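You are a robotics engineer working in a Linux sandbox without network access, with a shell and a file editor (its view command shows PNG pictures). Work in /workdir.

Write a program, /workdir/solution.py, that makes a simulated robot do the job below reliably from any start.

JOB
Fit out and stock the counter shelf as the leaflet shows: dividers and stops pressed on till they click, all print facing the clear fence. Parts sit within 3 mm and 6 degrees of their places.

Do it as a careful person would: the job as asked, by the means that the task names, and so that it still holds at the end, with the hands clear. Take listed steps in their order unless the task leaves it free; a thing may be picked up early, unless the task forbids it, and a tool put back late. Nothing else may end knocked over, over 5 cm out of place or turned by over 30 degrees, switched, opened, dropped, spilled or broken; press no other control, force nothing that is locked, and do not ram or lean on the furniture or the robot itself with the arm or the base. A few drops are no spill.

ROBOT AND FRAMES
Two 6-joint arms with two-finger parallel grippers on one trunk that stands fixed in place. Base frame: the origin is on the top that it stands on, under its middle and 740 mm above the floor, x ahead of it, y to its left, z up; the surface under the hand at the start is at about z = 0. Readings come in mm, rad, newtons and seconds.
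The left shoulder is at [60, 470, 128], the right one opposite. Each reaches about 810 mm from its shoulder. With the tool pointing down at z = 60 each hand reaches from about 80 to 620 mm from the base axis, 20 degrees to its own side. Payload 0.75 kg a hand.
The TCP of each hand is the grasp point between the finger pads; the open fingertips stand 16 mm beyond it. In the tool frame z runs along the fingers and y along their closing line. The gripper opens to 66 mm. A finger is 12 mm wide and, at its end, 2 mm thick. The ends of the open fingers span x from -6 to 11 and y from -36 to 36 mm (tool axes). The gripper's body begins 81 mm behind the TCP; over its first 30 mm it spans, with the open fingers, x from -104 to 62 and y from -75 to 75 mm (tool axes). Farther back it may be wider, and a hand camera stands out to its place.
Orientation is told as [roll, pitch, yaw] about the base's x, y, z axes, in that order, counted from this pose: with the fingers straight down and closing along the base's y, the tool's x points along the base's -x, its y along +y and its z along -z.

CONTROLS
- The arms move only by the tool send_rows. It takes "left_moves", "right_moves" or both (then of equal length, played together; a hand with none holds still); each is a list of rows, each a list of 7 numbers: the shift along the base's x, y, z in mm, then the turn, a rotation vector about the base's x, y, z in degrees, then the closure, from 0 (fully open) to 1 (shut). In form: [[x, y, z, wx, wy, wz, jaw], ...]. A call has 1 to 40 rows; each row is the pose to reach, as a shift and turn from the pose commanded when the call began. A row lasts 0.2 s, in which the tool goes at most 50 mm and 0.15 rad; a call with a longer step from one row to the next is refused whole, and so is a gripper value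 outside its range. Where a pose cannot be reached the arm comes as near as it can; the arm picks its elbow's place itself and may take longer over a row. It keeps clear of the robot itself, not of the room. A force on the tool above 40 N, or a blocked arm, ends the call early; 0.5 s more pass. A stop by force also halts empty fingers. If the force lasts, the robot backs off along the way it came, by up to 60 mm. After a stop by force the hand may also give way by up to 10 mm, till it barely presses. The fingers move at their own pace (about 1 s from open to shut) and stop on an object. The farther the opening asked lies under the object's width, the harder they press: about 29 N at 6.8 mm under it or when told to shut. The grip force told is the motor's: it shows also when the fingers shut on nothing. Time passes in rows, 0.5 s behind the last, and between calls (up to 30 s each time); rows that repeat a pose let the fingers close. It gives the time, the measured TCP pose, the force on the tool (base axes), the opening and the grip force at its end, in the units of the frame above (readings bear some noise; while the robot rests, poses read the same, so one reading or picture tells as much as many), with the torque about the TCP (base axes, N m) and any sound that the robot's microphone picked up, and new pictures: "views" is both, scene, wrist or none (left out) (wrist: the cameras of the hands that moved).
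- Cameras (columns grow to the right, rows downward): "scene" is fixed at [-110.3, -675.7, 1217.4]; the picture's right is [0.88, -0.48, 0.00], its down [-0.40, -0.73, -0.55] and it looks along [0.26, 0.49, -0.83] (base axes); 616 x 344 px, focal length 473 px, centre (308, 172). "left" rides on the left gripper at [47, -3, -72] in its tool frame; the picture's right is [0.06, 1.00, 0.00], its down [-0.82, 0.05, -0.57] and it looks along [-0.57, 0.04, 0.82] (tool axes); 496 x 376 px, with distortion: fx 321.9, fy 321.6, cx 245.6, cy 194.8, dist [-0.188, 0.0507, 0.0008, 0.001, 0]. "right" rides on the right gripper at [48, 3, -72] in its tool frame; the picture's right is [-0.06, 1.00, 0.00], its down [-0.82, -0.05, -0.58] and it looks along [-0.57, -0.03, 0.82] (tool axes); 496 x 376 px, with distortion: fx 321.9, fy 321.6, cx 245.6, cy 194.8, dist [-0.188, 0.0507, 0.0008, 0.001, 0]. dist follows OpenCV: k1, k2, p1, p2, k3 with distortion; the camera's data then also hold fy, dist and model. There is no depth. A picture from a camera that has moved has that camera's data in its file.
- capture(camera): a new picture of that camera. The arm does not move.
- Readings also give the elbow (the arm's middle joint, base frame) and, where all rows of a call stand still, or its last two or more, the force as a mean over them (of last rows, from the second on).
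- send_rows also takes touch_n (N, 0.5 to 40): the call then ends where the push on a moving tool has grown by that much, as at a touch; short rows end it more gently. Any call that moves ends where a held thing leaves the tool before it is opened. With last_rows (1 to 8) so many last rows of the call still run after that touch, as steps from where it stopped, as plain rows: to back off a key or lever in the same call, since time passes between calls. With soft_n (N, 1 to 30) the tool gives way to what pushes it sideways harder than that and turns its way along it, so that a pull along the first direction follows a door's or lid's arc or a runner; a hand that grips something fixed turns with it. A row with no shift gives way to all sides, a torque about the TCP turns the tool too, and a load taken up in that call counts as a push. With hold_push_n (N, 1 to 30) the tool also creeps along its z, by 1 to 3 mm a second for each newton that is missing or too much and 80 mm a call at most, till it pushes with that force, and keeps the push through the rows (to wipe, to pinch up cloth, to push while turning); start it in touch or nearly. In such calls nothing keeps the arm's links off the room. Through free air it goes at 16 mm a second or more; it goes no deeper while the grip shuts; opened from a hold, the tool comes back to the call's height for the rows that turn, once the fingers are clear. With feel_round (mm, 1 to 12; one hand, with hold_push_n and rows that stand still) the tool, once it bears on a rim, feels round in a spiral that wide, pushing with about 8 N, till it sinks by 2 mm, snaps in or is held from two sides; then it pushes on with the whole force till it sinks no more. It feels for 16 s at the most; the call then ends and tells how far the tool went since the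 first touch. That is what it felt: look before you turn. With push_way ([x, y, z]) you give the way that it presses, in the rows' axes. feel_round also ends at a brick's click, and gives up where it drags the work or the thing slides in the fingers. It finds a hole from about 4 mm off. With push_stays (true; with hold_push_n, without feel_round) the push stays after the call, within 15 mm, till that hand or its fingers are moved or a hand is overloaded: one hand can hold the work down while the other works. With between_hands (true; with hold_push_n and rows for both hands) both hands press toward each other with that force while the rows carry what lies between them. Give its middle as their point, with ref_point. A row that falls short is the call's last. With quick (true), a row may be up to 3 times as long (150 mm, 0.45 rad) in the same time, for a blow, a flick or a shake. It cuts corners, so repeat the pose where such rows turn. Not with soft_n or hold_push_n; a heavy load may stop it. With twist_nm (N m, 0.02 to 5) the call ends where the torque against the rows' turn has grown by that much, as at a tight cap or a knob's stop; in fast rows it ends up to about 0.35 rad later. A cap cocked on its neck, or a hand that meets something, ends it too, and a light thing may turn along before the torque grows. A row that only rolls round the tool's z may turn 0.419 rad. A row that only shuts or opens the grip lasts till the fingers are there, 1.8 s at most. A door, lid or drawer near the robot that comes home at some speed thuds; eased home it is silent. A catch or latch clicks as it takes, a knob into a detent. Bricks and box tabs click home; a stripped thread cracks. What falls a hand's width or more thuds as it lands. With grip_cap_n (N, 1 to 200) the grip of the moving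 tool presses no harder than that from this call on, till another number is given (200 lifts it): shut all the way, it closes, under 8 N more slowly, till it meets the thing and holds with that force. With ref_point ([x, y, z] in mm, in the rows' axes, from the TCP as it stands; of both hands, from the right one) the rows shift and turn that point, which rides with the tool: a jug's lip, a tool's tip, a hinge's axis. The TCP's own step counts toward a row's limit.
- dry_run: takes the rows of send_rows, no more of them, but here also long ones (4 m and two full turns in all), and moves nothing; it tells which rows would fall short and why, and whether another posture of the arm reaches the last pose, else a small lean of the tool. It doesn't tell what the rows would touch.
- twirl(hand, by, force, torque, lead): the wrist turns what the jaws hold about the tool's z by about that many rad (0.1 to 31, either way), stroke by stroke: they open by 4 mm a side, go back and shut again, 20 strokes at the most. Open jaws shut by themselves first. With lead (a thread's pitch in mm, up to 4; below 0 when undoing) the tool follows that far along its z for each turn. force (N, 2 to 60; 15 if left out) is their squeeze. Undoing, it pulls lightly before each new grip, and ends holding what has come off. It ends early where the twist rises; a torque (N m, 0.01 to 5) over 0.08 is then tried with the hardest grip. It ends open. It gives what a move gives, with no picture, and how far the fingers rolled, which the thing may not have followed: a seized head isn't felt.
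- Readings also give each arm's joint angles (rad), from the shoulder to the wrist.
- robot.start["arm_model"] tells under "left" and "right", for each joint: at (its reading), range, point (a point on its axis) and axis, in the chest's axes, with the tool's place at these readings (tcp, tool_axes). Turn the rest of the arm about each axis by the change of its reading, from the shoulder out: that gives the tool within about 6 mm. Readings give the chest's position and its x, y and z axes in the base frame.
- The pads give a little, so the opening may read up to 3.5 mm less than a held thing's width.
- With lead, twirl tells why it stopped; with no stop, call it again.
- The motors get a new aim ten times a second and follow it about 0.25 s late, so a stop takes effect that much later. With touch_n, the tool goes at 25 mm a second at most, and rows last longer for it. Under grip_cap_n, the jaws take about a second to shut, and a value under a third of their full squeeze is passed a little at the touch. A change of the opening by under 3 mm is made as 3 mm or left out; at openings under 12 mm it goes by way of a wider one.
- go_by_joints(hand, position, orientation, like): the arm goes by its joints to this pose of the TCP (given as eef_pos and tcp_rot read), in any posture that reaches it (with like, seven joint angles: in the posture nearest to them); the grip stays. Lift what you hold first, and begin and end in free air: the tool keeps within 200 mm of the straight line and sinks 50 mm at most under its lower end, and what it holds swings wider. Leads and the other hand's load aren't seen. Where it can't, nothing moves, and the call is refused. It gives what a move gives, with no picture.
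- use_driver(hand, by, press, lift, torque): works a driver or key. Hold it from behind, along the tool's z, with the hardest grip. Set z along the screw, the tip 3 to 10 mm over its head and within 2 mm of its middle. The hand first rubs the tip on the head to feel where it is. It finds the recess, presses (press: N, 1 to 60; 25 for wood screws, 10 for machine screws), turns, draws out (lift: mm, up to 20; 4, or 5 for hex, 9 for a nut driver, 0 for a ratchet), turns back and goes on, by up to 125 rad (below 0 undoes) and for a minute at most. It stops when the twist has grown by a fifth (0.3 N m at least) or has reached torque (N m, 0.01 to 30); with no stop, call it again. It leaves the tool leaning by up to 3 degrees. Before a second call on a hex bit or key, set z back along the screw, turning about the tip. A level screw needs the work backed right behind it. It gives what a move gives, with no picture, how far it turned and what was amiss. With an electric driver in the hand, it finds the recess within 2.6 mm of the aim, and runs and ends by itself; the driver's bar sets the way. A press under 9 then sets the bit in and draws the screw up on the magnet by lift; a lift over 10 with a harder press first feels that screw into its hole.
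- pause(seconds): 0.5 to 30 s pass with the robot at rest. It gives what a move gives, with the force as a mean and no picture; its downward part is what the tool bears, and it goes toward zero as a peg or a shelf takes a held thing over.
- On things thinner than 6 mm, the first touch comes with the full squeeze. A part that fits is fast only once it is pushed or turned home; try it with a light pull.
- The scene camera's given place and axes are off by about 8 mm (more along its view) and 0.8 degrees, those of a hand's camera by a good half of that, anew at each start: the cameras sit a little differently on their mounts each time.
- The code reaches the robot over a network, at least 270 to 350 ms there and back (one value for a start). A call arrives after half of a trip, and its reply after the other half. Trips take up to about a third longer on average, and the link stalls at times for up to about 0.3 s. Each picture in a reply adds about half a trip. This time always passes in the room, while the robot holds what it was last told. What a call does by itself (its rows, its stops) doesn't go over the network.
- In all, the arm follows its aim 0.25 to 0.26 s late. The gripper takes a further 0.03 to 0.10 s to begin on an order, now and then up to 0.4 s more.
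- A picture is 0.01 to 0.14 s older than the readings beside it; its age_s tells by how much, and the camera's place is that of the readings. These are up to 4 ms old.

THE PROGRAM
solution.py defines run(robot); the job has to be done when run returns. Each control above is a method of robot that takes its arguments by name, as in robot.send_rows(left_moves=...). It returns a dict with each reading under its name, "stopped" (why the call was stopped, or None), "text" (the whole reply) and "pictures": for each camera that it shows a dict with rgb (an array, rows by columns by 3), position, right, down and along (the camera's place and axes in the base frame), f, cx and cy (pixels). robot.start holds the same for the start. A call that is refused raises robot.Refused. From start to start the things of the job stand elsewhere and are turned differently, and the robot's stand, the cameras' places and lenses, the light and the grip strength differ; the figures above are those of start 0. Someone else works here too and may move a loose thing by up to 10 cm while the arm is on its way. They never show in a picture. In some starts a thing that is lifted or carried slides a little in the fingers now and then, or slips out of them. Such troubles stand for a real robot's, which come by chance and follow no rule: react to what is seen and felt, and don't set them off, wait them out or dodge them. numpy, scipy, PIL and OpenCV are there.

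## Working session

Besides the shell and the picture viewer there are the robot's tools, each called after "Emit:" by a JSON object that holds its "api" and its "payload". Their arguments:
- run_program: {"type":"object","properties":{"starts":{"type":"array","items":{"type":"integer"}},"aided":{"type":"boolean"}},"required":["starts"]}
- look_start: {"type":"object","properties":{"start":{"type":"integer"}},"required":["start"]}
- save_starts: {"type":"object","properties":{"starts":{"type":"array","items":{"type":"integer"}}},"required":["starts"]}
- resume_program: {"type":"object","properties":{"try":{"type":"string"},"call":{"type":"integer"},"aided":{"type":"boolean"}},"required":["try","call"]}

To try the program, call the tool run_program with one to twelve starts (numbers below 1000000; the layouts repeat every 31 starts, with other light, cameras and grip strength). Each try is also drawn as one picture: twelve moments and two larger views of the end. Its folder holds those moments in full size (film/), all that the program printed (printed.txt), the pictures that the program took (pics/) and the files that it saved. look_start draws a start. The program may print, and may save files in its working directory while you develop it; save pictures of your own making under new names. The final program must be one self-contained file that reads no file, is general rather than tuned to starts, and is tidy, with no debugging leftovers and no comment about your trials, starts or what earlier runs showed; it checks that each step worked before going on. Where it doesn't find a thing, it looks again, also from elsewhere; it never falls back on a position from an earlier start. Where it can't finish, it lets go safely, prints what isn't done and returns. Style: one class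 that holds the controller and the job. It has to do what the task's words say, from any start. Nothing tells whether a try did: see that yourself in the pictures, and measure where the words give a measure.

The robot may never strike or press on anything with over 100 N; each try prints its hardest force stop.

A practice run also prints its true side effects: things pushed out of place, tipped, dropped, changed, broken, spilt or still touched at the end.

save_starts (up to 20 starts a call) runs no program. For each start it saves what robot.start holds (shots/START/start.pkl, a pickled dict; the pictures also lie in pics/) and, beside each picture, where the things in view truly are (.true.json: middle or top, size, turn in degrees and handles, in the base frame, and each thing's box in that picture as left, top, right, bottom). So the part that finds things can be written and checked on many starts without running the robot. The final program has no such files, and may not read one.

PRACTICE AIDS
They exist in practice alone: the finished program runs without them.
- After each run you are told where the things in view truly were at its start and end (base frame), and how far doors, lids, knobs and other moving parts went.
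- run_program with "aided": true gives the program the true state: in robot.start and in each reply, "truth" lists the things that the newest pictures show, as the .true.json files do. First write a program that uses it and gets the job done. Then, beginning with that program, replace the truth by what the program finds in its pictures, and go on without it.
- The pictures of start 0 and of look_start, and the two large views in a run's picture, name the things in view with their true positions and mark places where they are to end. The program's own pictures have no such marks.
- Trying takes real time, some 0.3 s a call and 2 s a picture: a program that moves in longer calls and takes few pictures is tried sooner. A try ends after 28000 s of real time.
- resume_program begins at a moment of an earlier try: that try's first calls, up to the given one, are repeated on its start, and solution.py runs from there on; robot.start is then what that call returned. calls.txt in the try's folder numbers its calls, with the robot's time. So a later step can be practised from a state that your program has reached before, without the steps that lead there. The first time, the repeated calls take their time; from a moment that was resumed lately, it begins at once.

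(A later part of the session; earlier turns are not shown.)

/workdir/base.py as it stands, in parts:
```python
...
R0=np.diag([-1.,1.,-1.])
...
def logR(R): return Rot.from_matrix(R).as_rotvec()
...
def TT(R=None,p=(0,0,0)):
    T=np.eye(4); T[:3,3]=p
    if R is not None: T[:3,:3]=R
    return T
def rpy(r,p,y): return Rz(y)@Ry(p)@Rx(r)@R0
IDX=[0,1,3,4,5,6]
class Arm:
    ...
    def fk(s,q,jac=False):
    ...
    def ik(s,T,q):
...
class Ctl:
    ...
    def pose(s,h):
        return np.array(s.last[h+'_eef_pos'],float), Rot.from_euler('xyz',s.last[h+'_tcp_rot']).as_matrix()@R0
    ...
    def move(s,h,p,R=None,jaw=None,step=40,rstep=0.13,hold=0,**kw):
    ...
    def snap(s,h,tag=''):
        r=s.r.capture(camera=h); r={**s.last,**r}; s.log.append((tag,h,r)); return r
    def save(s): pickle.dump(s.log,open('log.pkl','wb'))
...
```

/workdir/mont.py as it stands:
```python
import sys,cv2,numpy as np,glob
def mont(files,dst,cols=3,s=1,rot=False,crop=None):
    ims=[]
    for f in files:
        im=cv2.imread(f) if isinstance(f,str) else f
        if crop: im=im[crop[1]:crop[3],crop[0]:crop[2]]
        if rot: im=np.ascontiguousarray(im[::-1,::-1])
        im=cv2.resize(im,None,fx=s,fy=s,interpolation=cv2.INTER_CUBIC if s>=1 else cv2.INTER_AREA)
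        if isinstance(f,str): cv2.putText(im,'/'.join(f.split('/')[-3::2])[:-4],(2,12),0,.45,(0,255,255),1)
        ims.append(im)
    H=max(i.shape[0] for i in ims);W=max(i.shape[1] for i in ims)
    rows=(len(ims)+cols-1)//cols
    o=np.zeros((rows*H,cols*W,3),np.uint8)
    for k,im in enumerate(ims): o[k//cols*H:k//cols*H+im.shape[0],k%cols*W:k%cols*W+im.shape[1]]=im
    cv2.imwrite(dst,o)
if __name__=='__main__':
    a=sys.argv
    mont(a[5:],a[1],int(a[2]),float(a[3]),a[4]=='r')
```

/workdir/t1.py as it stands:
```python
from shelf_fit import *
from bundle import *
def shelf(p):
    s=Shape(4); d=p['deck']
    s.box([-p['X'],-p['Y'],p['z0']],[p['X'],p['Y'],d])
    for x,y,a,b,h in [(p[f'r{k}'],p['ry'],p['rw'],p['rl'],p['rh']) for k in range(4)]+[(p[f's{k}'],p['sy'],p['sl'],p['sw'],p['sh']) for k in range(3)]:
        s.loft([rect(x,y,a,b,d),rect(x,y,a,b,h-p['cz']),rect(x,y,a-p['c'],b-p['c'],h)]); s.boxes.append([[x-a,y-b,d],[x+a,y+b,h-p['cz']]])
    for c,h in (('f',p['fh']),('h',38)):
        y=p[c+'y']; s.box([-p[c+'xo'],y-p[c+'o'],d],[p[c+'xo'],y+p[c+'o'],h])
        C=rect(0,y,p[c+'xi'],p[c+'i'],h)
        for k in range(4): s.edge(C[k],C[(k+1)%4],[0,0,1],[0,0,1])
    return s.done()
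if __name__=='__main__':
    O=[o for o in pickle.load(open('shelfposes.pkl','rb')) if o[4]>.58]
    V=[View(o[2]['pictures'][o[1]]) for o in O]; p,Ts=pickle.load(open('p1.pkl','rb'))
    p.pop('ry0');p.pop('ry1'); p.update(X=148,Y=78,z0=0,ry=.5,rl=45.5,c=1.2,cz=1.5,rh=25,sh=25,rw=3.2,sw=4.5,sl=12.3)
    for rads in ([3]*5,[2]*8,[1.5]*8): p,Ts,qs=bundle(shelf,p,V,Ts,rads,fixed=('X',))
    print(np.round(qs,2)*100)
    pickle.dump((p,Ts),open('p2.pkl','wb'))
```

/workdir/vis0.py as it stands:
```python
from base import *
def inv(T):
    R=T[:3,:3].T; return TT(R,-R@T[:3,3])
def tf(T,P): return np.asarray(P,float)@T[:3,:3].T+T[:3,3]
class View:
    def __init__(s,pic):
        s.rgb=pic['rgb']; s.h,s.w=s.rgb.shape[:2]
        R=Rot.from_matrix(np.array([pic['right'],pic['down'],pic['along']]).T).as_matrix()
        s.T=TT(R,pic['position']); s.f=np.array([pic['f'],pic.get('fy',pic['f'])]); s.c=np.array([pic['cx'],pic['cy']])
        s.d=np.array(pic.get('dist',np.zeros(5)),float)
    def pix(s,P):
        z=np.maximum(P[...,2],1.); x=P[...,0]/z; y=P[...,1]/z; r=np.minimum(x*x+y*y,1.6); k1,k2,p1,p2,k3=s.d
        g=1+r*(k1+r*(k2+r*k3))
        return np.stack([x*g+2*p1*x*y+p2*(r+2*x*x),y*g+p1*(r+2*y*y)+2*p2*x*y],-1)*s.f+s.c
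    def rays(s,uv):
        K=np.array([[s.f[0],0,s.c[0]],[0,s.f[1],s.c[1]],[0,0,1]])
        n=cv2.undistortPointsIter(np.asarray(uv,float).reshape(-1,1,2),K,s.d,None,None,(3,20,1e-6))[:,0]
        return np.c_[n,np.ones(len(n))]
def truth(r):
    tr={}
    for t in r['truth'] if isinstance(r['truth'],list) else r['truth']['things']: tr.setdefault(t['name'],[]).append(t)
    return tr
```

View /workdir/v/a.png

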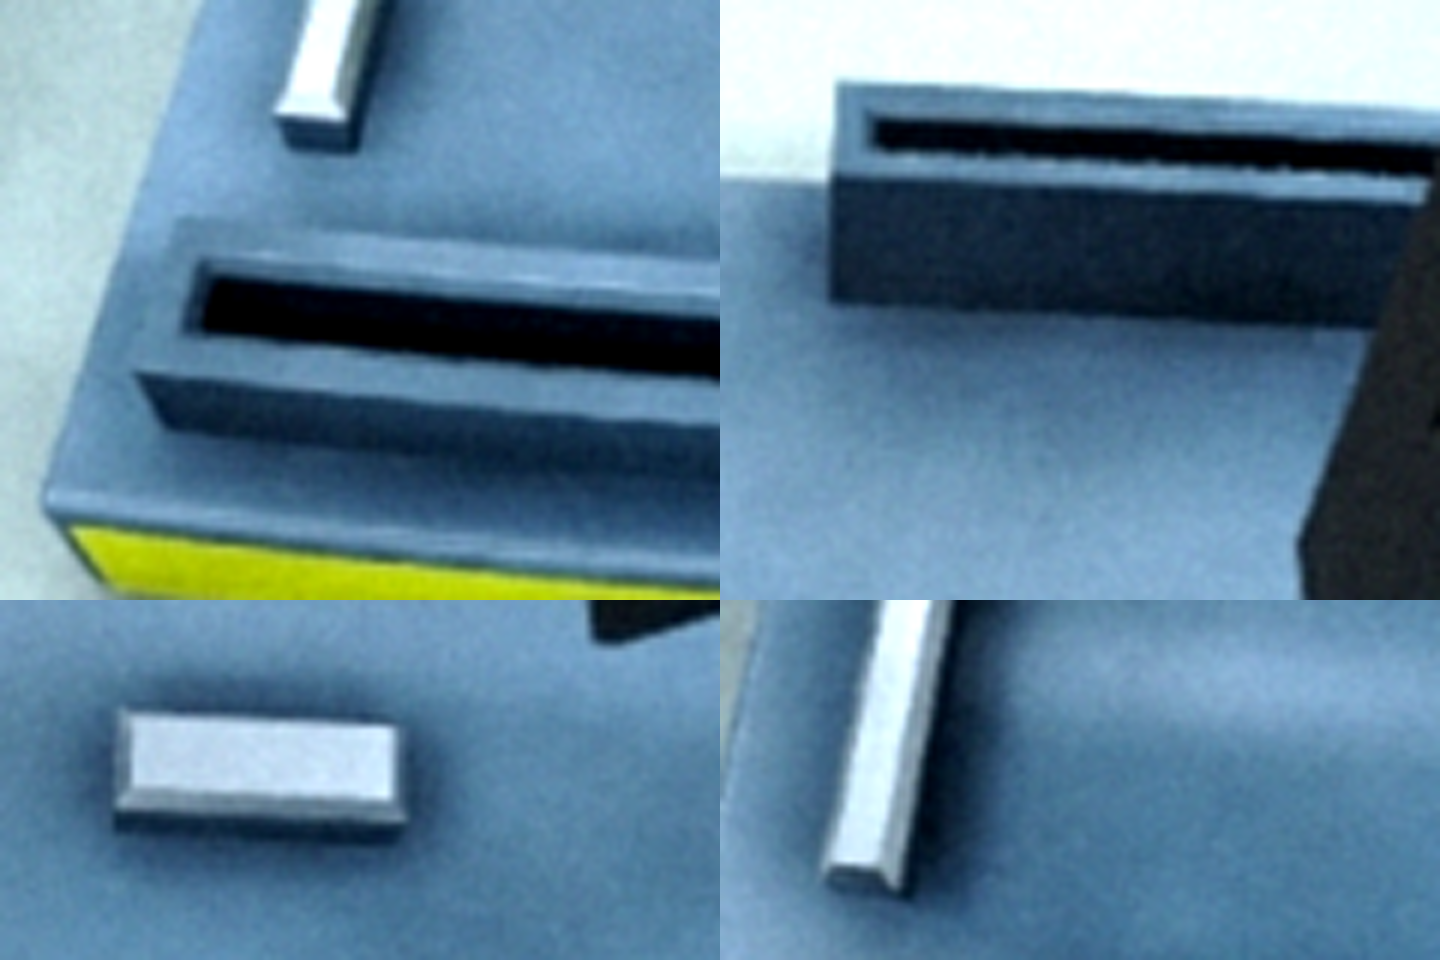

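```bash
cd /workdir; cat > t2.py <<'E'
from t1 import *
from scipy.optimize import least_squares
O=[o for o in pickle.load(open('shelfposes.pkl','rb')) if o[4]>.58]
p,Ts=pickle.load(open('p2.pkl','rb'))
for run in (13,1,0):
  L=pickle.load(open(f'runs/005_start{run}/log.pkl','rb'))
  for h in ('left','right'):
    D=[(o,T) for o,T in zip(O,Ts) if o[0]==run and o[1]==h]
    if not D: continue
    arm=Arm(L[0][2]['arm_model'][h],np.array([0,0,128.]))
    X=[]
    for o,T in D:
        r=o[2]; v=View(r['pictures'][h]); q=np.array(r[h+'_joint angles'])[IDX]
        Tt=TT(Rot.from_euler('xyz',r[h+'_tcp_rot']).as_matrix()@R0,r[h+'_eef_pos'])
        X.append((q,v.T,o[5]@inv(T),Tt))
    def res(x,mode):
        out=[]
        for q,C,E,Tt in X:
            M=arm.fk(q+x[:6])@inv(arm.fk(q))@C@dT(x[6:12])
            if mode>=1: M=dT(x[12:18])@M
            out.append(np.r_[M[:3,3]-E[:3,3],150*logR(M[:3,:3]@E[:3,:3].T)])
        return np.r_[np.ravel(out),x[:6]/.1,x[6:9]/5,x[9:12]/.01,x[12:15]/[1,1,.3],x[15:18]/[.001,.001,.005]]
    print(run,h)
    for q,C,E,Tt in X:
        Et=E@inv(C)@Tt
        print('  q',np.degrees(q),'dp',Et[:3,3]-Tt[:3,3],'dr',np.degrees(logR(Et[:3,:3]@Tt[:3,:3].T)))
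    for mode in (1,):
        s=least_squares(res,np.zeros(18),args=(mode,)); R=s.fun[:6*len(X)].reshape(-1,6)
        print(mode,'dq',np.degrees(s.x[:6]),'cam',s.x[6:9],np.degrees(s.x[9:12]),'rms',R[:,:3].std(0),np.degrees(R[:,3:].std(0)/150))
E
python3 t2.py
```

```text
13 left
  q [ 69.9  21.9  55.    1.4 106.3  10.9] dp [ 0.3 -0.1 -5. ] dr [-1.3  0.1 -3.2]
  q [67.1  9.9 97.9 -0.1 66.1  6.7] dp [ 1.7 -1.7 -3.5] dr [-0.6 -0.3 -3.1]
  q [71.5 18.2 84.2 -2.4 77.1 71.9] dp [-2.2  0.5 -4.2] dr [-0.5 -0.  -3.1]
  q [76.7 28.3 71.1 -9.5 81.3 96.6] dp [-3.6  0.2 -5.2] dr [ 0.1 -0.  -3. ]
  q [ 67.7  30.2  68.7  -3.5  95.  -22.4] dp [ 1.6 -2.4 -4.9] dr [-0.7  0.9 -3.2]
1 dq [ 0.3  0.3 -0.5  0.3 -0.2 -3. ] cam [ 3.9 -3.4  3.3] [-0.3 -0.1 -0.1] rms [0.3 0.6 0.5] [0.2 0.1 0.1]
13 right
  q [ 70.6  31.   39.3   6.9 113.4  72.9] dp [-3.3 -2.1  1.1] dr [ 0.9  1.7 -0.4]
  q [ 69.6  16.7  64.    0.2 103.2   9.7] dp [-3.  -2.8  0.8] dr [ 0.3  1.8 -0.8]
  q [ 59.2  12.   90.9   2.5  77.2 -61.5] dp [-0.  -0.9  0.8] dr [ 0.1  1.3 -1.3]
  q [ 65.6   5.3 104.4  -0.7  63.9   5.9] dp [-2.  -2.2  0.4] dr [ 0.1  1.8 -1.5]
  q [70.6 13.9 91.  -3.1 75.4 71.3] dp [-3.8 -1.  -0.8] dr [ 0.8  1.7 -1.4]
  q [ 70.6  21.3  80.2  -2.6  81.4 120.3] dp [-3.3  1.4 -0.1] dr [ 0.8  1.5 -1.3]
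  q [ 76.5  23.3  79.5 -10.8  77.3  92.2] dp [-3.  -0.9 -1.7] dr [ 0.6  1.8 -1.3]
  q [ 63.4  13.2  95.2   6.8  63.  -29.7] dp [-0.2 -1.8  0.4] dr [ 0.1  1.6 -1.4]
  q [ 66.5  24.3  78.9  -4.   90.3 -23.3] dp [-1.  -2.2  0.5] dr [-0.   1.6 -1.5]
  q [60.4 28.  73.8  9.3 94.5 28.9] dp [-2.2 -1.1  2.1] dr [ 0.5  2.  -1.3]
1 dq [-0.5  0.1 -0.4  1.5  0.5  0.3] cam [-1.2 -1.6 -0.2] [0.4 0.2 0.2] rms [0.4 0.4 0.4] [0.1 0.1 0.1]
1 left
  q [ 64.9  24.6  51.1   0.2 107.7   5.2] dp [4.7 4.4 3.3] dr [ 2.5 -0.6  1.3]
  q [ 55.6  20.1  79.1   2.4  81.5 -64.7] dp [2.4 6.1 2.5] dr [ 3.1 -0.1  0.5]
  q [61.  12.  95.9  0.1 66.   0.9] dp [4.  5.7 1.5] dr [ 2.5 -0.1  0.3]
  q [65.9 20.2 82.1 -2.5 77.7 66.4] dp [5.9 5.1 3.1] dr [ 2.5 -0.9  0.6]
  q [ 65.9  28.1  69.6  -2.6  84.7 115.8] dp [7.  6.2 3.3] dr [ 2.5 -1.2  0.6]
  q [ 73.7  29.8  70.6 -12.5  77.   76.8] dp [6.5 4.7 3.8] dr [ 2.  -1.3  0.8]
  q [ 59.1  19.8  86.6   7.2  65.1 -33.5] dp [2. 6. 1.] dr [2.8 0.  0.1]
  q [ 62.4  31.   68.2  -5.3  92.9 -27.2] dp [4.2 4.6 5. ] dr [ 2.8 -0.7  0.7]
  q [ 57.   36.2  60.    8.  100.   26.9] dp [4.7 4.2 4. ] dr [ 2.9 -0.7  0.4]
1 dq [-0.1  0.2 -0.2 -1.9  2.1  1.1] cam [-0.8  2.6 -2.1] [ 0.  -0.2 -0.2] rms [0.4 0.3 0.4] [0.1 0.1 0.1]
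1 right
  q [ 64.1  21.4  56.7   0.2 105.1   4.4] dp [-0.1  4.5  0.2] dr [-0.9 -4.3  1.5]
  q [ 54.6  18.4  81.5   2.6  80.4 -65.7] dp [0.  2.8 0.5] dr [-2.2 -4.   3.3]
  q [60.2 10.6 97.3 -0.1 65.9  0.2] dp [-0.3  4.8  1.2] dr [-1.4 -4.4  3.9]
  q [65.1 18.8 83.9 -2.8 77.5 65.6] dp [0.6 5.9 1.6] dr [-1.2 -4.7  3.5]
  q [ 65.3  26.6  71.8  -2.8  84.1 115.2] dp [1.  5.  1.8] dr [-1.2 -4.6  3.3]
  q [ 73.3  27.7  73.2 -12.8  76.7  76.8] dp [-1.9  7.9  4. ] dr [-0.6 -4.9  3.5]
  q [ 58.1  18.1  88.6   7.5  64.4 -34.8] dp [-1.9  3.4 -0.4] dr [-1.7 -4.2  3.8]
  q [ 61.9  28.8  71.4  -5.5  91.4 -27.6] dp [0.3 4.5 1.8] dr [-1.5 -4.1  3.3]
  q [56.4 34.4 62.9  7.4 99.2 25.9] dp [-0.3  3.2 -2.1] dr [-1.5 -4.4  2.8]
1 dq [ 2.2  0.3 -0.4 -4.8 -0.6 -0.4] cam [ 0.8  0.2 -0.3] [-0.1  0.2  0.1] rms [0.4 0.3 0.3] [0.1 0.1 0.1]
0 left
  q [ 69.7  34.5  34.3   1.4 114.7  10.9] dp [-3.7 -0.8  4.4] dr [ 1.9 -2.6  3.1]
  q [66.9 17.4 88.   0.  69.   6.9] dp [-3.   2.5  3.1] dr [ 1.8 -2.4  1.1]
  q [70.9 26.5 72.  -2.2 81.2 71.2] dp [-3.5 -4.3  3.9] dr [ 1.2 -2.8  1.5]
  q [ 71.   35.7  56.6  -2.6  89.7 120.8] dp [ 0.2 -7.3  3.5] dr [ 1.  -3.2  1.7]
  q [ 65.1  25.4  77.3   5.9  69.1 -27.1] dp [-0.4  4.9  2.3] dr [ 2.4 -2.   1.2]
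  q [ 67.8  39.2  53.8  -4.  100.5 -22.8] dp [0.6 1.3 6.4] dr [ 2.3 -3.2  1.7]
  q [ 62.1  44.1  46.4  10.2 105.6  32.9] dp [-1.9 -1.9  3.7] dr [ 2.8 -3.   1.8]
1 dq [ 1.1  0.7 -0.4 -3.4  0.3  3.2] cam [-1.6  0.9 -9.6] [ 0.3 -0.2 -0.2] rms [0.7 0.4 0.6] [0.1 0.1 0.1]
```

```bash
cd /workdir; cat base.py > solution.py; cat >> solution.py <<'E'
def run(robot):
    c=Ctl(robot); f=open('out.txt','w')
    def P(*a): print(*a,file=f)
    np.set_printoptions(precision=2)
    c.move('right',[300,-450,300],rpy(0,0,0))
    h='left'; p=np.array([280,20,140.]); R=rpy(0,0,-20)
    def rep(tag):
        a,B=c.pose(h); P(tag,round(c.last['t'],1),'cmd',c.cmd[h][0]-p,'err',a-p,np.degrees(logR(B@R.T)),'F',c.last[h+'_contact_force'])
    c.move(h,p,R); rep('go')
    for k in range(5): c.last=robot.pause(seconds=.5); rep('wait')
    for k in range(6):
        a,B=c.pose(h); c.move(h,c.cmd[h][0]+p-a,R@B.T@c.cmd[h][1]); rep('it')
    for ax in range(3):
        for d in [1]*5+[-1]*8+[1]*3:
            c.move(h,c.cmd[h][0]+np.eye(3)[ax]*d); rep(f'step{ax}')
    for d in ([0,0,-20],[0,0,-10],[3,0,0],[-2,2,0],[0,-1,0],[0,0,30]):
        p=p+d; c.move(h,c.cmd[h][0]+d); rep(f'jump{d}')
        for k in range(4):
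            a,B=c.pose(h); c.move(h,c.cmd[h][0]+p-a,R@B.T@c.cmd[h][1]); rep('it')
    for h,sg in (('left',1),('right',-1)):
        c.move(h,[420,sg*330,260],rpy(0,-50,0))
        for j in (0,.15,.3,.5,.7,.85,.95,1):
            c.move(h,c.cmd[h][0],jaw=j,hold=3); c.snap(h,'finger'); P(h,j,c.last[h+'_opening'],c.last[h+'_grip_force'],c.last[h+'_eef_pos'],c.last['t'])
    c.save(); f.close()
E
```

```text
(no output)
```

Emit:
{"api": "run_program", "payload": {"starts": [2,5]}}

```text
start 2: the program ran to its end; ended at 143 s after 125 calls; force stops 0; side effects: none; picture: runs/006_start2/film.png
truly, at the start (base frame, mm): counter shelf middle [141.0, -244.0, 19.0], turned 126.0 degrees; front fence middle [410.0, -440.0, 25.0], turned -90.0 degrees; header board middle [458.0, -440.0, 76.0], turned -90.0 degrees; dish bar pack middle [564.0, -466.0, 34.0], turned 36.0 degrees; freshener pack middle [288.0, -473.0, 45.0], turned 51.0 degrees; rose soap pack middle [194.0, -598.0, 38.0], turned 4.0 degrees; lane divider middle [193.0, -34.0, 28.0], turned -89.0 degrees; lane divider middle [249.0, 5.0, 28.0], turned -97.0 degrees; lane divider middle [286.0, 47.0, 28.0], turned -96.0 degrees; lane divider middle [269.0, 123.0, 28.0], turned -107.0 degrees; back stop middle [334.0, -54.0, 6.0], turned -159.0 degrees; back stop middle [410.0, -229.0, 6.0], turned 75.0 degrees; back stop middle [426.0, -133.0, 6.0], turned 108.0 degrees; figure seven tile middle [345.0, 387.0, 35.0], turned -90.0 degrees; figure nine tile middle [345.0, 339.0, 35.0], turned -90.0 degrees; offer sign leaflet middle [604.0, 510.0, 133.0], turned -90.0 degrees
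truly, at the end (base frame, mm): counter shelf middle [141.0, -244.0, 19.0], turned 126.0 degrees; front fence middle [410.0, -440.0, 25.0], turned -90.0 degrees; header board middle [458.0, -440.0, 76.0], turned -90.0 degrees; dish bar pack middle [564.0, -466.0, 34.0], turned 36.0 degrees; freshener pack middle [288.0, -473.0, 45.0], turned 51.0 degrees; rose soap pack middle [194.0, -598.0, 38.0], turned 4.0 degrees; lane divider middle [193.0, -34.0, 28.0], turned -89.0 degrees; lane divider middle [249.0, 5.0, 28.0], turned -97.0 degrees; lane divider middle [286.0, 47.0, 28.0], turned -96.0 degrees; lane divider middle [269.0, 123.0, 28.0], turned -107.0 degrees; back stop middle [334.0, -54.0, 6.0], turned -159.0 degrees; back stop middle [410.0, -229.0, 6.0], turned 75.0 degrees; back stop middle [426.0, -133.0, 6.0], turned 108.0 degrees; figure one tile middle [345.0, 291.0, 35.0], turned -90.0 degrees; figure three tile middle [345.0, 243.0, 35.0], turned -90.0 degrees; top bar middle [435.0, 355.0, 13.0], turned -90.0 degrees

start 5: the program ran to its end; ended at 142 s after 125 calls; force stops 0; side effects: none; picture: runs/006_start5/film.png
truly, at the start (base frame, mm): counter shelf middle [217.0, -178.0, 19.0], turned -144.0 degrees; front fence middle [428.0, -311.0, 25.0], turned -92.0 degrees; header board middle [476.0, -313.0, 76.0], turned -92.0 degrees; dish bar pack middle [341.0, -405.0, 34.0], turned 71.0 degrees; freshener pack middle [201.0, -405.0, 45.0], turned 14.0 degrees; rose soap pack middle [337.0, -614.0, 38.0], turned -142.0 degrees; lane divider middle [294.0, 8.0, 28.0], turned -88.0 degrees; lane divider middle [286.0, 48.0, 28.0], turned -96.0 degrees; lane divider middle [282.0, 102.0, 28.0], turned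 -92.0 degrees; lane divider middle [228.0, 145.0, 28.0], turned -104.0 degrees; back stop middle [426.0, 180.0, 6.0], turned -30.0 degrees; back stop middle [437.0, -95.0, 6.0], turned 40.0 degrees; back stop middle [423.0, 78.0, 6.0], turned -90.0 degrees; figure three tile middle [395.0, 293.0, 35.0], turned -90.0 degrees; figure four tile middle [325.0, 317.0, 35.0], turned -90.0 degrees; panel holder middle [452.0, -312.0, 13.0], turned -92.0 degrees
truly, at the end (base frame, mm): counter shelf middle [217.0, -178.0, 19.0], turned -144.0 degrees; front fence middle [428.0, -311.0, 25.0], turned -92.0 degrees; header board middle [476.0, -313.0, 76.0], turned -92.0 degrees; dish bar pack middle [341.0, -405.0, 34.0], turned 71.0 degrees; freshener pack middle [201.0, -405.0, 45.0], turned 14.0 degrees; rose soap pack middle [337.0, -614.0, 38.0], turned -142.0 degrees; lane divider middle [294.0, 8.0, 28.0], turned -88.0 degrees; lane divider middle [286.0, 48.0, 28.0], turned -96.0 degrees; lane divider middle [282.0, 102.0, 28.0], turned -92.0 degrees; lane divider middle [228.0, 145.0, 28.0], turned -104.0 degrees; back stop middle [426.0, 180.0, 6.0], turned -30.0 degrees; back stop middle [437.0, -95.0, 6.0], turned 40.0 degrees; back stop middle [423.0, 78.0, 6.0], turned -90.0 degrees; figure seven tile middle [395.0, 437.0, 35.0], turned -90.0 degrees; panel holder middle [452.0, -312.0, 13.0], turned -92.0 degrees; rupee tile middle [325.0, 413.0, 35.0], turned -90.0 degrees
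```

```bash
cd /workdir; cat runs/006_start5/out.txt | tr -s ' ' | cut -c1-120;  P=runs/006_start5/pics; python3 mont.py v/a.png 4 0.8 r $(ls $P/*_left.png | tail -n +2 | head -8); 
```

```text
go 3.4 cmd [0. 0. 0.] err [ 3.3 0.7 -5.7] [0.68 0.73 0.92] F [3.1, -5.9, 0.5]
wait 4.7 cmd [0. 0. 0.] err [ 3.1 0.9 -6.5] [0.58 0.77 0.8 ] F [2.3, -6.1, 0.7]
wait 6.0 cmd [0. 0. 0.] err [ 2.9 1. -6.3] [0.58 0.77 0.8 ] F [2.0, -6.3, 1.0]
wait 7.4 cmd [0. 0. 0.] err [ 2.7 1. -6.2] [0.58 0.77 0.8 ] F [2.9, -4.5, 0.3]
wait 8.8 cmd [0. 0. 0.] err [ 2.5 1. -6.2] [0.58 0.77 0.8 ] F [2.6, -4.6, -0.5]
wait 10.1 cmd [0. 0. 0.] err [ 2.4 1. -6. ] [0.58 0.77 0.69] F [2.6, -4.2, -0.4]
it 11.2 cmd [-2.4 -1. 6. ] err [ 0.4 -0.1 -0.7] [-0.23 0.21 -0.11] F [2.8, -6.0, 0.0]
it 12.2 cmd [-2.8 -0.9 6.7] err [ 0.1 0. -0.3] [ 0.01 -0.31 -0.4 ] F [2.6, -3.8, -0.3]
it 13.3 cmd [-2.9 -0.9 7. ] err [-1.6 1.1 -0.2] [ 0.25 0.03 -0.4 ] F [0.9, -2.4, -0.8]
it 14.3 cmd [-1.3 -2. 7.2] err [-2.6 0.6 0. ] [ 0.1 0.27 -0.17] F [0.4, -0.3, 0.1]
it 15.3 cmd [ 1.3 -2.6 7.2] err [-1.4 0.1 2.3] [0. 0. 0.] F [-1.1, 2.6, -1.9]
it 16.4 cmd [ 2.7 -2.7 4.9] err [-0.8 -0.9 3.7] [-0.26 -0.21 0. ] F [-0.7, 1.5, -0.3]
step0 17.4 cmd [ 3.7 -2.7 4.9] err [-0.6 -1. 3.9] [-0.31 -0.19 0.12] F [-1.1, 1.2, 0.0]
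step0 18.5 cmd [ 4.7 -2.7 4.9] err [-0.4 -1.3 3.9] [-0.41 -0.28 0.12] F [-0.6, 0.9, -0.9]
step0 19.6 cmd [ 5.7 -2.7 4.9] err [ 0.8 -0.8 3.9] [-0.41 -0.28 0.17] F [-0.8, 2.5, -0.7]
step0 20.6 cmd [ 6.7 -2.7 4.9] err [ 1.7 -0.9 4.6] [-0.55 -0.35 0.17] F [-2.4, 4.3, -1.3]
step0 21.7 cmd [ 7.7 -2.7 4.9] err [ 1.8 -1. 4.8] [-0.55 -0.35 0.17] F [-2.9, 4.1, -1.2]
step0 22.7 cmd [ 6.7 -2.7 4.9] err [ 1.8 -0.7 5.1] [-0.41 -0.28 0.35] F [-2.3, 4.1, -1.2]
step0 23.7 cmd [ 5.7 -2.7 4.9] err [ 2. -0.8 5.3] [-0.55 -0.35 0.29] F [-1.5, 2.0, -0.2]
step0 24.8 cmd [ 4.7 -2.7 4.9] err [ 2.2 -1.1 5.3] [-0.55 -0.35 0.29] F [-0.5, 0.5, 0.9]
step0 25.9 cmd [ 3.7 -2.7 4.9] err [ 2.3 -1.3 5.3] [-0.7 -0.42 0.29] F [0.6, -0.3, 0.5]
step0 26.9 cmd [ 2.7 -2.7 4.9] err [ 2.6 -1.6 5.1] [-0.7 -0.42 0.29] F [1.7, -2.1, 0.6]
step0 28.0 cmd [ 1.7 -2.7 4.9] err [ 2.6 -1.5 5.1] [-0.7 -0.42 0.29] F [1.4, -2.2, 0.7]
step0 29.1 cmd [ 0.7 -2.7 4.9] err [ 2.1 -1.1 3.3] [-0.55 -0.35 0.29] F [1.9, -2.6, 1.0]
step0 30.1 cmd [-0.3 -2.7 4.9] err [ 1.9 -0.8 2.8] [-0.55 -0.35 0.4 ] F [1.9, -4.6, 1.2]
step0 31.2 cmd [ 0.7 -2.7 4.9] err [ 1.7 -0.4 2.3] [-0.44 -0.39 0.4 ] F [0.8, -0.6, -0.4]
step0 32.3 cmd [ 1.7 -2.7 4.9] err [ 1.7 -0.5 2.4] [-0.53 -0.3 0.4 ] F [0.4, -1.2, -0.4]
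step0 33.4 cmd [ 2.7 -2.7 4.9] err [ 2.2 -1.4 2.5] [-0.83 -0.43 0.4 ] F [0.4, -0.5, -1.1]
step1 34.4 cmd [ 2.7 -1.7 4.9] err [ 2. -1.5 2.1] [-0.72 -0.47 0.4 ] F [2.3, -3.9, 0.3]
step1 35.5 cmd [ 2.7 -0.7 4.9] err [ 2.1 -1. 0.7] [-0.68 -0.36 0.4 ] F [1.2, -4.1, 0.3]
step1 36.6 cmd [2.7 0.3 4.9] err [ 1.4 0.1 -1. ] [-0.41 -0.28 0.4 ] F [2.5, -6.1, 0.8]
step1 37.6 cmd [2.7 1.3 4.9] err [ 1.2 0.6 -1.4] [-0.3 -0.32 0.4 ] F [2.8, -5.1, 0.7]
step1 38.7 cmd [2.7 2.3 4.9] err [ 1. 1.2 -1.6] [-0.3 -0.32 0.4 ] F [2.9, -5.7, 0.8]
step1 39.7 cmd [2.7 1.3 4.9] err [ 1. 1.3 -1.5] [-0.3 -0.32 0.4 ] F [2.7, -5.2, 0.6]
step1 40.8 cmd [2.7 0.3 4.9] err [ 0.9 1.5 -1.4] [-0.26 -0.21 0.4 ] F [0.0, -1.3, -1.3]
step1 41.9 cmd [ 2.7 -0.7 4.9] err [ 0.9 1.5 -1.2] [-0.35 -0.3 0.4 ] F [1.3, -0.6, -1.2]
step1 42.9 cmd [ 2.7 -1.7 4.9] err [1.3 1.4 1.1] [-0.41 -0.28 0.4 ] F [-1.0, 2.8, -2.6]
step1 44.0 cmd [ 2.7 -2.7 4.9] err [1.4 1.2 1.4] [-0.41 -0.28 0.4 ] F [-1.4, 2.9, -0.7]
step1 45.0 cmd [ 2.7 -3.7 4.9] err [ 1.7 -0.1 4.3] [-0.83 -0.43 0.4 ] F [-1.8, 3.3, -1.7]
step1 46.1 cmd [ 2.7 -4.7 4.9] err [ 2.3 -0.9 6.5] [-0.96 -0.63 0.4 ] F [-1.6, 4.9, -1.8]
step1 47.2 cmd [ 2.7 -5.7 4.9] err [ 2.4 -1.3 6. ] [-0.92 -0.52 0.4 ] F [-2.2, 4.7, -2.6]
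step1 48.2 cmd [ 2.7 -4.7 4.9] err [ 2.6 -1.8 6.6] [-0.96 -0.63 0.4 ] F [-0.4, 1.2, -1.1]
step1 49.3 cmd [ 2.7 -3.7 4.9] err [ 2.7 -2.2 6.5] [-1.07 -0.59 0.4 ] F [0.8, -0.7, 0.3]
step1 50.3 cmd [ 2.7 -2.7 4.9] err [ 2.7 -2.4 5.8] [-1.21 -0.66 0.4 ] F [2.0, -3.0, 1.0]
step2 51.4 cmd [ 2.7 -2.7 5.9] err [ 2.6 -2.2 5.5] [-1.07 -0.59 0.4 ] F [0.7, -1.8, 1.2]
step2 52.5 cmd [ 2.7 -2.7 6.9] err [ 2.6 -1.6 5.5] [-0.96 -0.63 0.4 ] F [1.1, -2.5, 0.2]
step2 53.5 cmd [ 2.7 -2.7 7.9] err [ 2.4 -1.2 5.5] [-0.92 -0.52 0.4 ] F [0.7, -2.3, 1.0]
step2 54.6 cmd [ 2.7 -2.7 8.9] err [1.5 0.1 5.3] [-0.55 -0.35 0.4 ] F [-1.6, 2.2, -0.8]
step2 55.6 cmd [ 2.7 -2.7 9.9] err [1.3 0.6 5.5] [-0.41 -0.28 0.4 ] F [-0.6, 2.0, -0.7]
step2 56.8 cmd [ 2.7 -2.7 8.9] err [1.7 0. 6.4] [-0.55 -0.35 0.4 ] F [-0.4, 0.3, 0.4]
step2 57.8 cmd [ 2.7 -2.7 7.9] err [ 1.9 -0.5 6.5] [-0.63 -0.38 0.4 ] F [0.3, 0.4, -0.1]
step2 58.9 cmd [ 2.7 -2.7 6.9] err [ 2.2 -1.1 6.6] [-0.77 -0.45 0.4 ] F [0.5, 0.1, 0.0]
step2 59.9 cmd [ 2.7 -2.7 5.9] err [ 2.4 -1.4 6.6] [-0.92 -0.52 0.4 ] F [0.0, 0.9, -0.5]
step2 61.0 cmd [ 2.7 -2.7 4.9] err [ 2.8 -2.4 6.2] [-1.19 -0.61 0.4 ] F [0.6, -3.3, 1.0]
step2 62.0 cmd [ 2.7 -2.7 3.9] err [ 2.5 -1.9 3.6] [-1.07 -0.59 0.4 ] F [2.5, -2.9, 1.9]
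step2 63.1 cmd [ 2.7 -2.7 2.9] err [ 2.7 -1.9 2.7] [-1.08 -0.64 0.4 ] F [1.3, -2.4, 0.3]
step2 64.2 cmd [ 2.7 -2.7 1.9] err [ 2.6 -1.8 2.5] [-1.07 -0.59 0.4 ] F [2.2, -1.6, 1.0]
step2 65.2 cmd [ 2.7 -2.7 2.9] err [ 2.5 -1.6 2.2] [-1.07 -0.59 0.4 ] F [1.4, -4.2, 0.4]
step2 66.3 cmd [ 2.7 -2.7 3.9] err [ 2.2 -1.2 2. ] [-0.92 -0.52 0.4 ] F [0.9, -0.8, -0.1]
step2 67.3 cmd [ 2.7 -2.7 4.9] err [ 1.9 -0.4 2.2] [-0.77 -0.45 0.4 ] F [0.3, 0.0, -0.1]
jump[0, 0, -20] 68.4 cmd [ 2.7 -2.7 4.9] err [ 1.9 -0.3 6.5] [-1.07 -0.59 0.4 ] F [1.7, -3.0, 1.7]
it 69.4 cmd [ 0.8 -2.4 -1.6] err [0.9 1.5 3.2] [-0.19 -0.18 0.18] F [-1.3, 2.5, -0.2]
it 70.6 cmd [-0.1 -3.9 -4.8] err [1.3 0.7 0.6] [-0.19 -0.18 0.18] F [-0.8, 1.6, 1.4]
it 71.7 cmd [-1.4 -4.6 -5.4] err [ 0.2 0.9 -2.3] [0.33 0.06 0.12] F [-2.4, 4.2, -1.7]
it 72.8 cmd [-1.6 -5.5 -3.1] err [-0.9 0.2 -1.6] [0.21 0.23 0.12] F [-1.1, 3.6, -1.0]
jump[0, 0, -10] 73.8 cmd [-1.6 -5.5 -3.1] err [ 0.1 -2.7 5.1] [-0.56 -0.04 0.12] F [1.7, 0.1, 1.2]
it 74.9 cmd [-1.7 -2.8 -8.2] err [-0.8 -0.4 -0.9] [-0.05 0.2 0. ] F [0.1, -1.1, 0.8]
it 75.9 cmd [-0.9 -2.4 -7.3] err [-0.6 0.3 -4.5] [0.15 0.07 0. ] F [1.7, -1.9, 0.6]
it 77.0 cmd [-0.3 -2.7 -2.8] err [-1.6 2.5 -4. ] [ 0.73 0.34 -0.11] F [-2.8, 2.8, -1.1]
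it 78.1 cmd [ 1.3 -5.2 1.2] err [ 0.1 0.5 -0.1] [ 0.42 -0.03 -0.05] F [-1.3, 4.1, -0.2]
jump[3, 0, 0] 79.2 cmd [ 1.3 -5.2 1.2] err [-1.7 -1.9 3.1] [ 0.01 -0.31 -0.28] F [-2.3, 4.1, -1.0]
it 80.2 cmd [ 3. -3.3 -1.9] err [-1.1 -2.4 2.4] [-0.21 -0.23 -0.4 ] F [-2.9, 2.9, -1.0]
it 81.3 cmd [ 4.1 -0.9 -4.3] err [ 0.7 -0.9 -0.2] [-0.23 0.21 -0.11] F [1.0, -1.6, 1.0]
it 82.3 cmd [ 3.4 -0. -4.1] err [ 0.7 0.8 -3.2] [0.17 0.12 0. ] F [1.5, -2.4, 0.9]
it 83.4 cmd [ 2.7 -0.8 -0.9] err [ 0.1 2.7 -3.3] [0.57 0.4 0.17] F [-1.2, 1.8, 0.3]
jump[-2, 2, 0] 84.5 cmd [ 2.7 -0.8 -0.9] err [ 1.9 0.7 -4.3] [0.68 0.36 0.17] F [1.6, -4.5, 0.7]
it 85.5 cmd [ 0.8 -1.5 3.4] err [ 2.5 0.6 -3.2] [ 0.16 -0.06 0.29] F [3.0, -5.4, 0.3]
it 86.6 cmd [-1.7 -2.1 6.6] err [-0.3 1.2 -0.9] [ 0.22 -0.08 0. ] F [0.9, -3.1, -0.5]
it 87.6 cmd [-1.4 -3.3 7.5] err [-0.7 1.8 -0.9] [0.35 0.12 0. ] F [1.0, -0.3, -1.3]
it 88.7 cmd [-0.7 -5.1 8.4] err [-0.8 -0.1 0.1] [-0.22 0.08 0. ] F [1.5, -0.1, -1.0]
jump[0, -1, 0] 89.7 cmd [-0.7 -5.1 8.4] err [-0.5 0.1 1.1] [-0.44 -0.02 0. ] F [0.1, 0.2, -1.6]
it 90.8 cmd [-0.2 -5.2 7.3] err [-0.8 0.2 2.3] [-0.31 -0.01 0.12] F [-0.4, 2.7, -2.0]
it 91.9 cmd [ 0.6 -5.4 5. ] err [ 0.2 -0.4 5.3] [-0.37 -0.17 0. ] F [-1.9, 5.1, -0.5]
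it 93.0 cmd [ 0.4 -5. -0.3] err [ 1.1 -2.1 5.2] [-0.92 -0.52 -0. ] F [0.0, -1.3, 1.2]
it 94.0 cmd [-0.7 -2.9 -5.5] err [ 0.5 -0.6 1.8] [-0.21 -0.23 0. ] F [-0.4, 0.0, 1.7]
jump[0, 0, 30] 95.1 cmd [-0.7 -2.9 -5.5] err [-0.9 2.4 -9.6] [ 1.19 0.42 -0. ] F [-0.8, 3.3, -1.0]
it 96.2 cmd [ 0.2 -5.3 4.1] err [-0.3 -1.2 -1.9] [0.5 0.37 0. ] F [-0.6, 2.3, -1.6]
it 97.2 cmd [ 0.5 -4.1 6. ] err [ 0.1 -2.1 -1. ] [ 0.06 0.16 -0.23] F [2.0, -4.1, -0.4]
it 98.2 cmd [ 0.4 -2. 7. ] err [ 0.6 -1.3 0.2] [-0.19 -0.18 -0.23] F [3.7, -4.7, 1.2]
it 99.3 cmd [-0.2 -0.7 6.8] err [ 0.1 -0.4 0.3] [-0.19 -0.18 0. ] F [3.7, -4.9, 0.9]
left 0 66.0 0.1 [421.9, 326.1, 263.6] 103.7
left 0.15 55.9 0.1 [422.3, 327.3, 264.1] 106.0
left 0.3 46.0 0.0 [421.5, 326.5, 263.1] 108.4
left 0.5 32.9 0.0 [421.7, 326.6, 263.3] 110.7
left 0.7 20.0 0.1 [422.0, 326.5, 263.4] 113.0
left 0.85 9.9 0.0 [421.0, 327.0, 262.7] 115.4
left 0.95 3.9 0.0 [421.0, 327.0, 262.8] 117.8
left 1 0.0 26.2 [421.0, 327.1, 262.8] 120.2
right 0 66.0 0.1 [419.1, -332.6, 262.3] 124.9
right 0.15 55.9 0.1 [419.0, -332.4, 261.4] 127.5
right 0.3 46.0 0.0 [418.7, -331.7, 260.8] 129.8
right 0.5 32.9 0.0 [419.2, -332.7, 260.9] 132.2
right 0.7 20.0 0.1 [419.0, -332.8, 260.4] 134.5
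right 0.85 9.9 0.1 [418.3, -332.1, 259.8] 136.9
right 0.95 3.9 0.0 [418.9, -332.9, 260.2] 139.2
right 1 0.0 25.4 [418.7, -333.6, 259.7] 141.4
```

View /workdir/v/a.png

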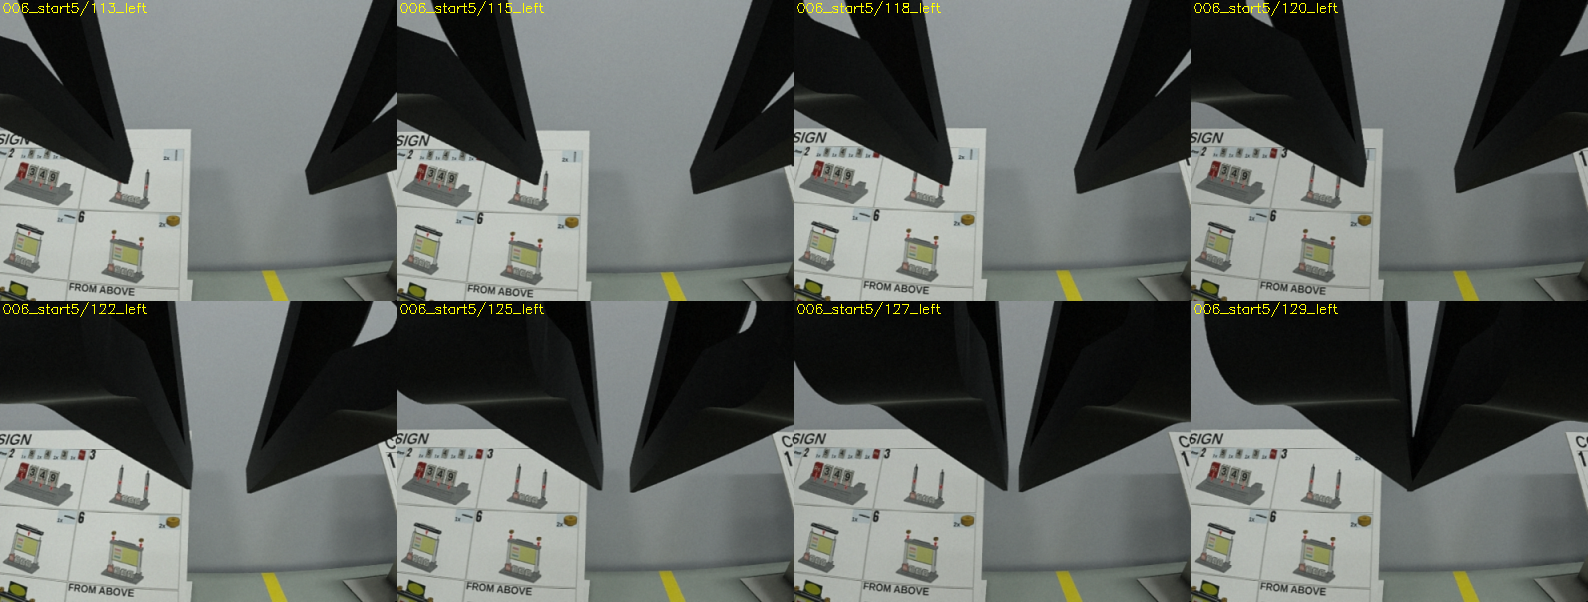

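```bash
cd /workdir; cat base.py > solution.py; cat >> solution.py <<'E'
def run(robot):
    c=Ctl(robot); D=[]; rg=np.random.default_rng(0)
    for h,sg in (('left',1),('right',-1)): c.move(h,[300,sg*450,300],rpy(0,0,0))
    for h,sg in (('left',1),('right',-1)):
      arm=c.arm[h]
      for p in ([280,sg*20,160],[260,sg*200,160]):
        c.move(h,p,rpy(0,0,-20*sg),hold=2)
        q0=arm.ik(TT(c.cmd[h][1],c.cmd[h][0]),c.q(h))
        def go(qs,tag):
            p0,Ra=c.cmd[h]; rows=[]
            for q in qs:
                T=arm.fk(q); rows.append([*map(float,T[:3,3]-p0),*map(float,np.degrees(logR(T[:3,:3]@Ra.T))),0.])
            c.last=robot.send_rows(**{h+'_moves':rows}); c.cmd[h]=(T[:3,3],T[:3,:3])
            D.append((h,p,tag,qs[-1],c.q(h),c.pose(h),c.last[h+'_contact_force'],c.last[h+'_moment'],c.last['t']))
        k=0
        for d in [1]*8+[-1]*16+[1]*16+[-1]*8:
            k+=d; go([q0+k*.002],'tri')
        for t in range(20):
            go([q0+rg.uniform(-.02,.02,6)],'rand')
        for t in range(6):
            q=q0+rg.uniform(-.02,.02,6)
            go([q+a*np.array([1,1,1,1,1,1]) for a in (.014,.014,-.012,-.012,.01,.01,-.008,-.008,.006,.006,-.004,-.004,0)],'dith')
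      c.move(h,[300,sg*450,300],rpy(0,0,0))
    pickle.dump((robot.start,D),open('dyn.pkl','wb'))
E
```

```text
(no output)
```

Emit:
{"api": "run_program", "payload": {"starts": [3,4], "aided": true}}

```text
start 3: the program ran to its end; ended at 379 s after 304 calls; force stops 0; side effects: none; picture: runs/007_start3/film.png
truly, at the start (base frame, mm): counter shelf middle [215.0, -2.0, 19.0], turned 106.0 degrees; front fence middle [463.0, -203.0, 25.0], turned -91.0 degrees; header board middle [511.0, -204.0, 76.0], turned -91.0 degrees; dish bar pack middle [350.0, -260.0, 34.0], turned -67.0 degrees; freshener pack middle [232.0, -332.0, 45.0], turned 79.0 degrees; rose soap pack middle [144.0, -255.0, 38.0], turned -106.0 degrees; lane divider middle [201.0, 193.0, 28.0], turned -79.0 degrees; lane divider middle [352.0, 216.0, 28.0], turned -110.0 degrees; lane divider middle [172.0, 242.0, 28.0], turned -98.0 degrees; lane divider middle [232.0, 335.0, 28.0], turned -77.0 degrees; back stop middle [442.0, 329.0, 6.0], turned -147.0 degrees; back stop middle [420.0, 90.0, 6.0], turned 14.0 degrees; back stop middle [405.0, -67.0, 6.0], turned -159.0 degrees; panel holder middle [487.0, -203.0, 13.0], turned -91.0 degrees; counter shelf leaflet middle [648.0, 137.0, 133.0], turned -89.0 degrees; figure three tile middle [395.0, 493.0, 35.0], turned -90.0 degrees
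truly, at the end (base frame, mm): counter shelf middle [215.0, -2.0, 19.0], turned 106.0 degrees; front fence middle [463.0, -203.0, 25.0], turned -91.0 degrees; header board middle [511.0, -204.0, 76.0], turned -91.0 degrees; dish bar pack middle [350.0, -260.0, 34.0], turned -67.0 degrees; freshener pack middle [232.0, -332.0, 45.0], turned 79.0 degrees; rose soap pack middle [144.0, -255.0, 38.0], turned -106.0 degrees; lane divider middle [201.0, 193.0, 28.0], turned -79.0 degrees; lane divider middle [352.0, 216.0, 28.0], turned -110.0 degrees; lane divider middle [172.0, 242.0, 28.0], turned -98.0 degrees; lane divider middle [232.0, 335.0, 28.0], turned -77.0 degrees; back stop middle [442.0, 329.0, 6.0], turned -147.0 degrees; back stop middle [420.0, 90.0, 6.0], turned 14.0 degrees; back stop middle [405.0, -67.0, 6.0], turned -159.0 degrees; figure four tile middle [325.0, 517.0, 35.0], turned -90.0 degrees; figure three tile middle [395.0, 493.0, 35.0], turned -90.0 degrees; figure five tile middle [325.0, 565.0, 35.0], turned -90.0 degrees

start 4: the program ran to its end; ended at 392 s after 304 calls; force stops 0; side effects: none; picture: runs/007_start4/film.png
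truly, at the start (base frame, mm): counter shelf middle [260.0, 0.0, 19.0], turned -90.0 degrees; front fence middle [414.0, -216.0, 25.0], turned -90.0 degrees; header board middle [462.0, -216.0, 76.0], turned -90.0 degrees; dish bar pack middle [346.0, -312.0, 34.0], turned 113.0 degrees; freshener pack middle [116.0, -179.0, 45.0], turned 161.0 degrees; rose soap pack middle [304.0, -202.0, 38.0], turned -175.0 degrees; lane divider middle [161.0, 215.0, 28.0], turned -88.0 degrees; lane divider middle [244.0, 253.0, 28.0], turned -92.0 degrees; lane divider middle [242.0, 304.0, 28.0], turned -96.0 degrees; lane divider middle [247.0, 383.0, 28.0], turned -81.0 degrees; back stop middle [470.0, 159.0, 6.0], turned 87.0 degrees; back stop middle [97.0, 264.0, 6.0], turned 84.0 degrees; back stop middle [385.0, 183.0, 6.0], turned -145.0 degrees; panel holder middle [438.0, -216.0, 13.0], turned -90.0 degrees; counter shelf leaflet middle [612.0, 118.0, 133.0], turned -91.0 degrees; figure three tile middle [345.0, 493.0, 35.0], turned -90.0 degrees
truly, at the end (base frame, mm): counter shelf middle [260.0, 0.0, 19.0], turned -90.0 degrees; front fence middle [414.0, -216.0, 25.0], turned -90.0 degrees; header board middle [462.0, -216.0, 76.0], turned -90.0 degrees; dish bar pack middle [346.0, -312.0, 34.0], turned 113.0 degrees; freshener pack middle [116.0, -179.0, 45.0], turned 161.0 degrees; rose soap pack middle [304.0, -202.0, 38.0], turned -175.0 degrees; lane divider middle [161.0, 215.0, 28.0], turned -88.0 degrees; lane divider middle [244.0, 253.0, 28.0], turned -92.0 degrees; lane divider middle [242.0, 304.0, 28.0], turned -96.0 degrees; lane divider middle [247.0, 383.0, 28.0], turned -81.0 degrees; back stop middle [470.0, 159.0, 6.0], turned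 87.0 degrees; back stop middle [97.0, 264.0, 6.0], turned 84.0 degrees; back stop middle [385.0, 183.0, 6.0], turned -145.0 degrees; figure three tile middle [345.0, 493.0, 35.0], turned -90.0 degrees; figure four tile middle [275.0, 517.0, 35.0], turned -90.0 degrees; figure one tile middle [345.0, 541.0, 35.0], turned -90.0 degrees
```

```bash
cd /workdir; python3 -c "import matplotlib; print(matplotlib.__version__)"; cat > t3.py <<'E'
from vis import *
W=270;H=220
im=np.full((H*6,W*6,3),255,np.uint8); row=0
for run in (3,4):
  st,D=pickle.load(open(f'runs/007_start{run}/dyn.pkl','rb'))
  for key in list(dict.fromkeys((d[0],tuple(d[1])) for d in D))[:3]:
    E=[d for d in D if (d[0],tuple(d[1]))==key]; arm=Arm(st['arm_model'][key[0]],np.array([0,0,128.]))
    q0=E[47][3]; C=np.array([d[3]-q0 for d in E])*1000; Q=np.array([d[4]-q0 for d in E])*1000; 
    tau=np.array([arm.fk(d[4],True)[1].T@np.r_[np.array(d[6])/1000,d[7]] for d in E])
    off=(Q-C)[:48].mean(0)
    print(run,key,'off',off,'kp',np.array([np.polyfit((Q-C)[:,j]/1000,tau[:,j],1)[0] for j in range(6)]),'dith sd',(Q-C)[68:].std(0))
    for j in range(6):
        pt=lambda k:(int(j*W+W/2+C[k,j]*5.5),int(row*H+H/2-(Q[k,j]-off[j])*5))
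        cv2.line(im,(j*W+W//2-110,row*H+H//2+100),(j*W+W//2+110,row*H+H//2-100),(200,200,200))
        for k in range(1,48): cv2.line(im,pt(k-1),pt(k),(0,0,0))
        for k in range(48,68): cv2.circle(im,pt(k),2,(0,0,255) if C[k,j]>C[k-1,j] else (255,0,0),-1)
        for k in range(68,len(E)): cv2.circle(im,pt(k),3,(0,160,0),-1)
    row+=1
cv2.imwrite('v/a.png',im)
E
python3 t3.py
```

```text
3 ('left', (280, 20, 160)) off [ -1.4  -2.5  20.7   1.7 -10.6  -1.8] kp [33.  23.6 83.6 18.3 52.6  6.9] dith sd [0.8 1.9 1.4 1.6 4.5 1.9]
3 ('left', (260, 200, 160)) off [-3.5 -7.4  7.1  5.1  2.7 -4. ] kp [19.3 32.3 74.7  8.  18.8  6.3] dith sd [2.9 1.5 2.6 2.4 2.2 3.7]
3 ('right', (280, -20, 160)) off [-1.3 -0.7  9.9  3.7 -5.5 -3.3] kp [ 6.8 24.6 63.9 10.4 71.8  6.9] dith sd [1.1 3.4 2.5 1.3 3.6 2.1]
4 ('left', (280, 20, 160)) off [-1.4  0.4 17.1  2.4 -9.  -2.3] kp [24.8 24.6 66.7 13.  38.6  6.2] dith sd [1.3 2.8 3.9 2.3 4.1 1.4]
4 ('left', (260, 200, 160)) off [-4.  -5.7  6.1  5.1  2.6 -7.6] kp [27.2 29.4 63.1 18.2 -0.7  5.4] dith sd [2.7 3.7 3.4 2.4 2.3 3.6]
4 ('right', (280, -20, 160)) off [-2.7 -9.2 15.6  8.3 -5.4 -5.5] kp [ 12.1  31.2 100.    7.4  66.8   5.8] dith sd [1.2 3.3 2.4 1.6 3.6 0.8]Traceback (most recent call last):
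  File "<string>", line 1, in <module>
    import matplotlib; print(matplotlib.__version__)
    ^^^^^^^^^^^^^^^^^
ModuleNotFoundError: No module named 'matplotlib'
```

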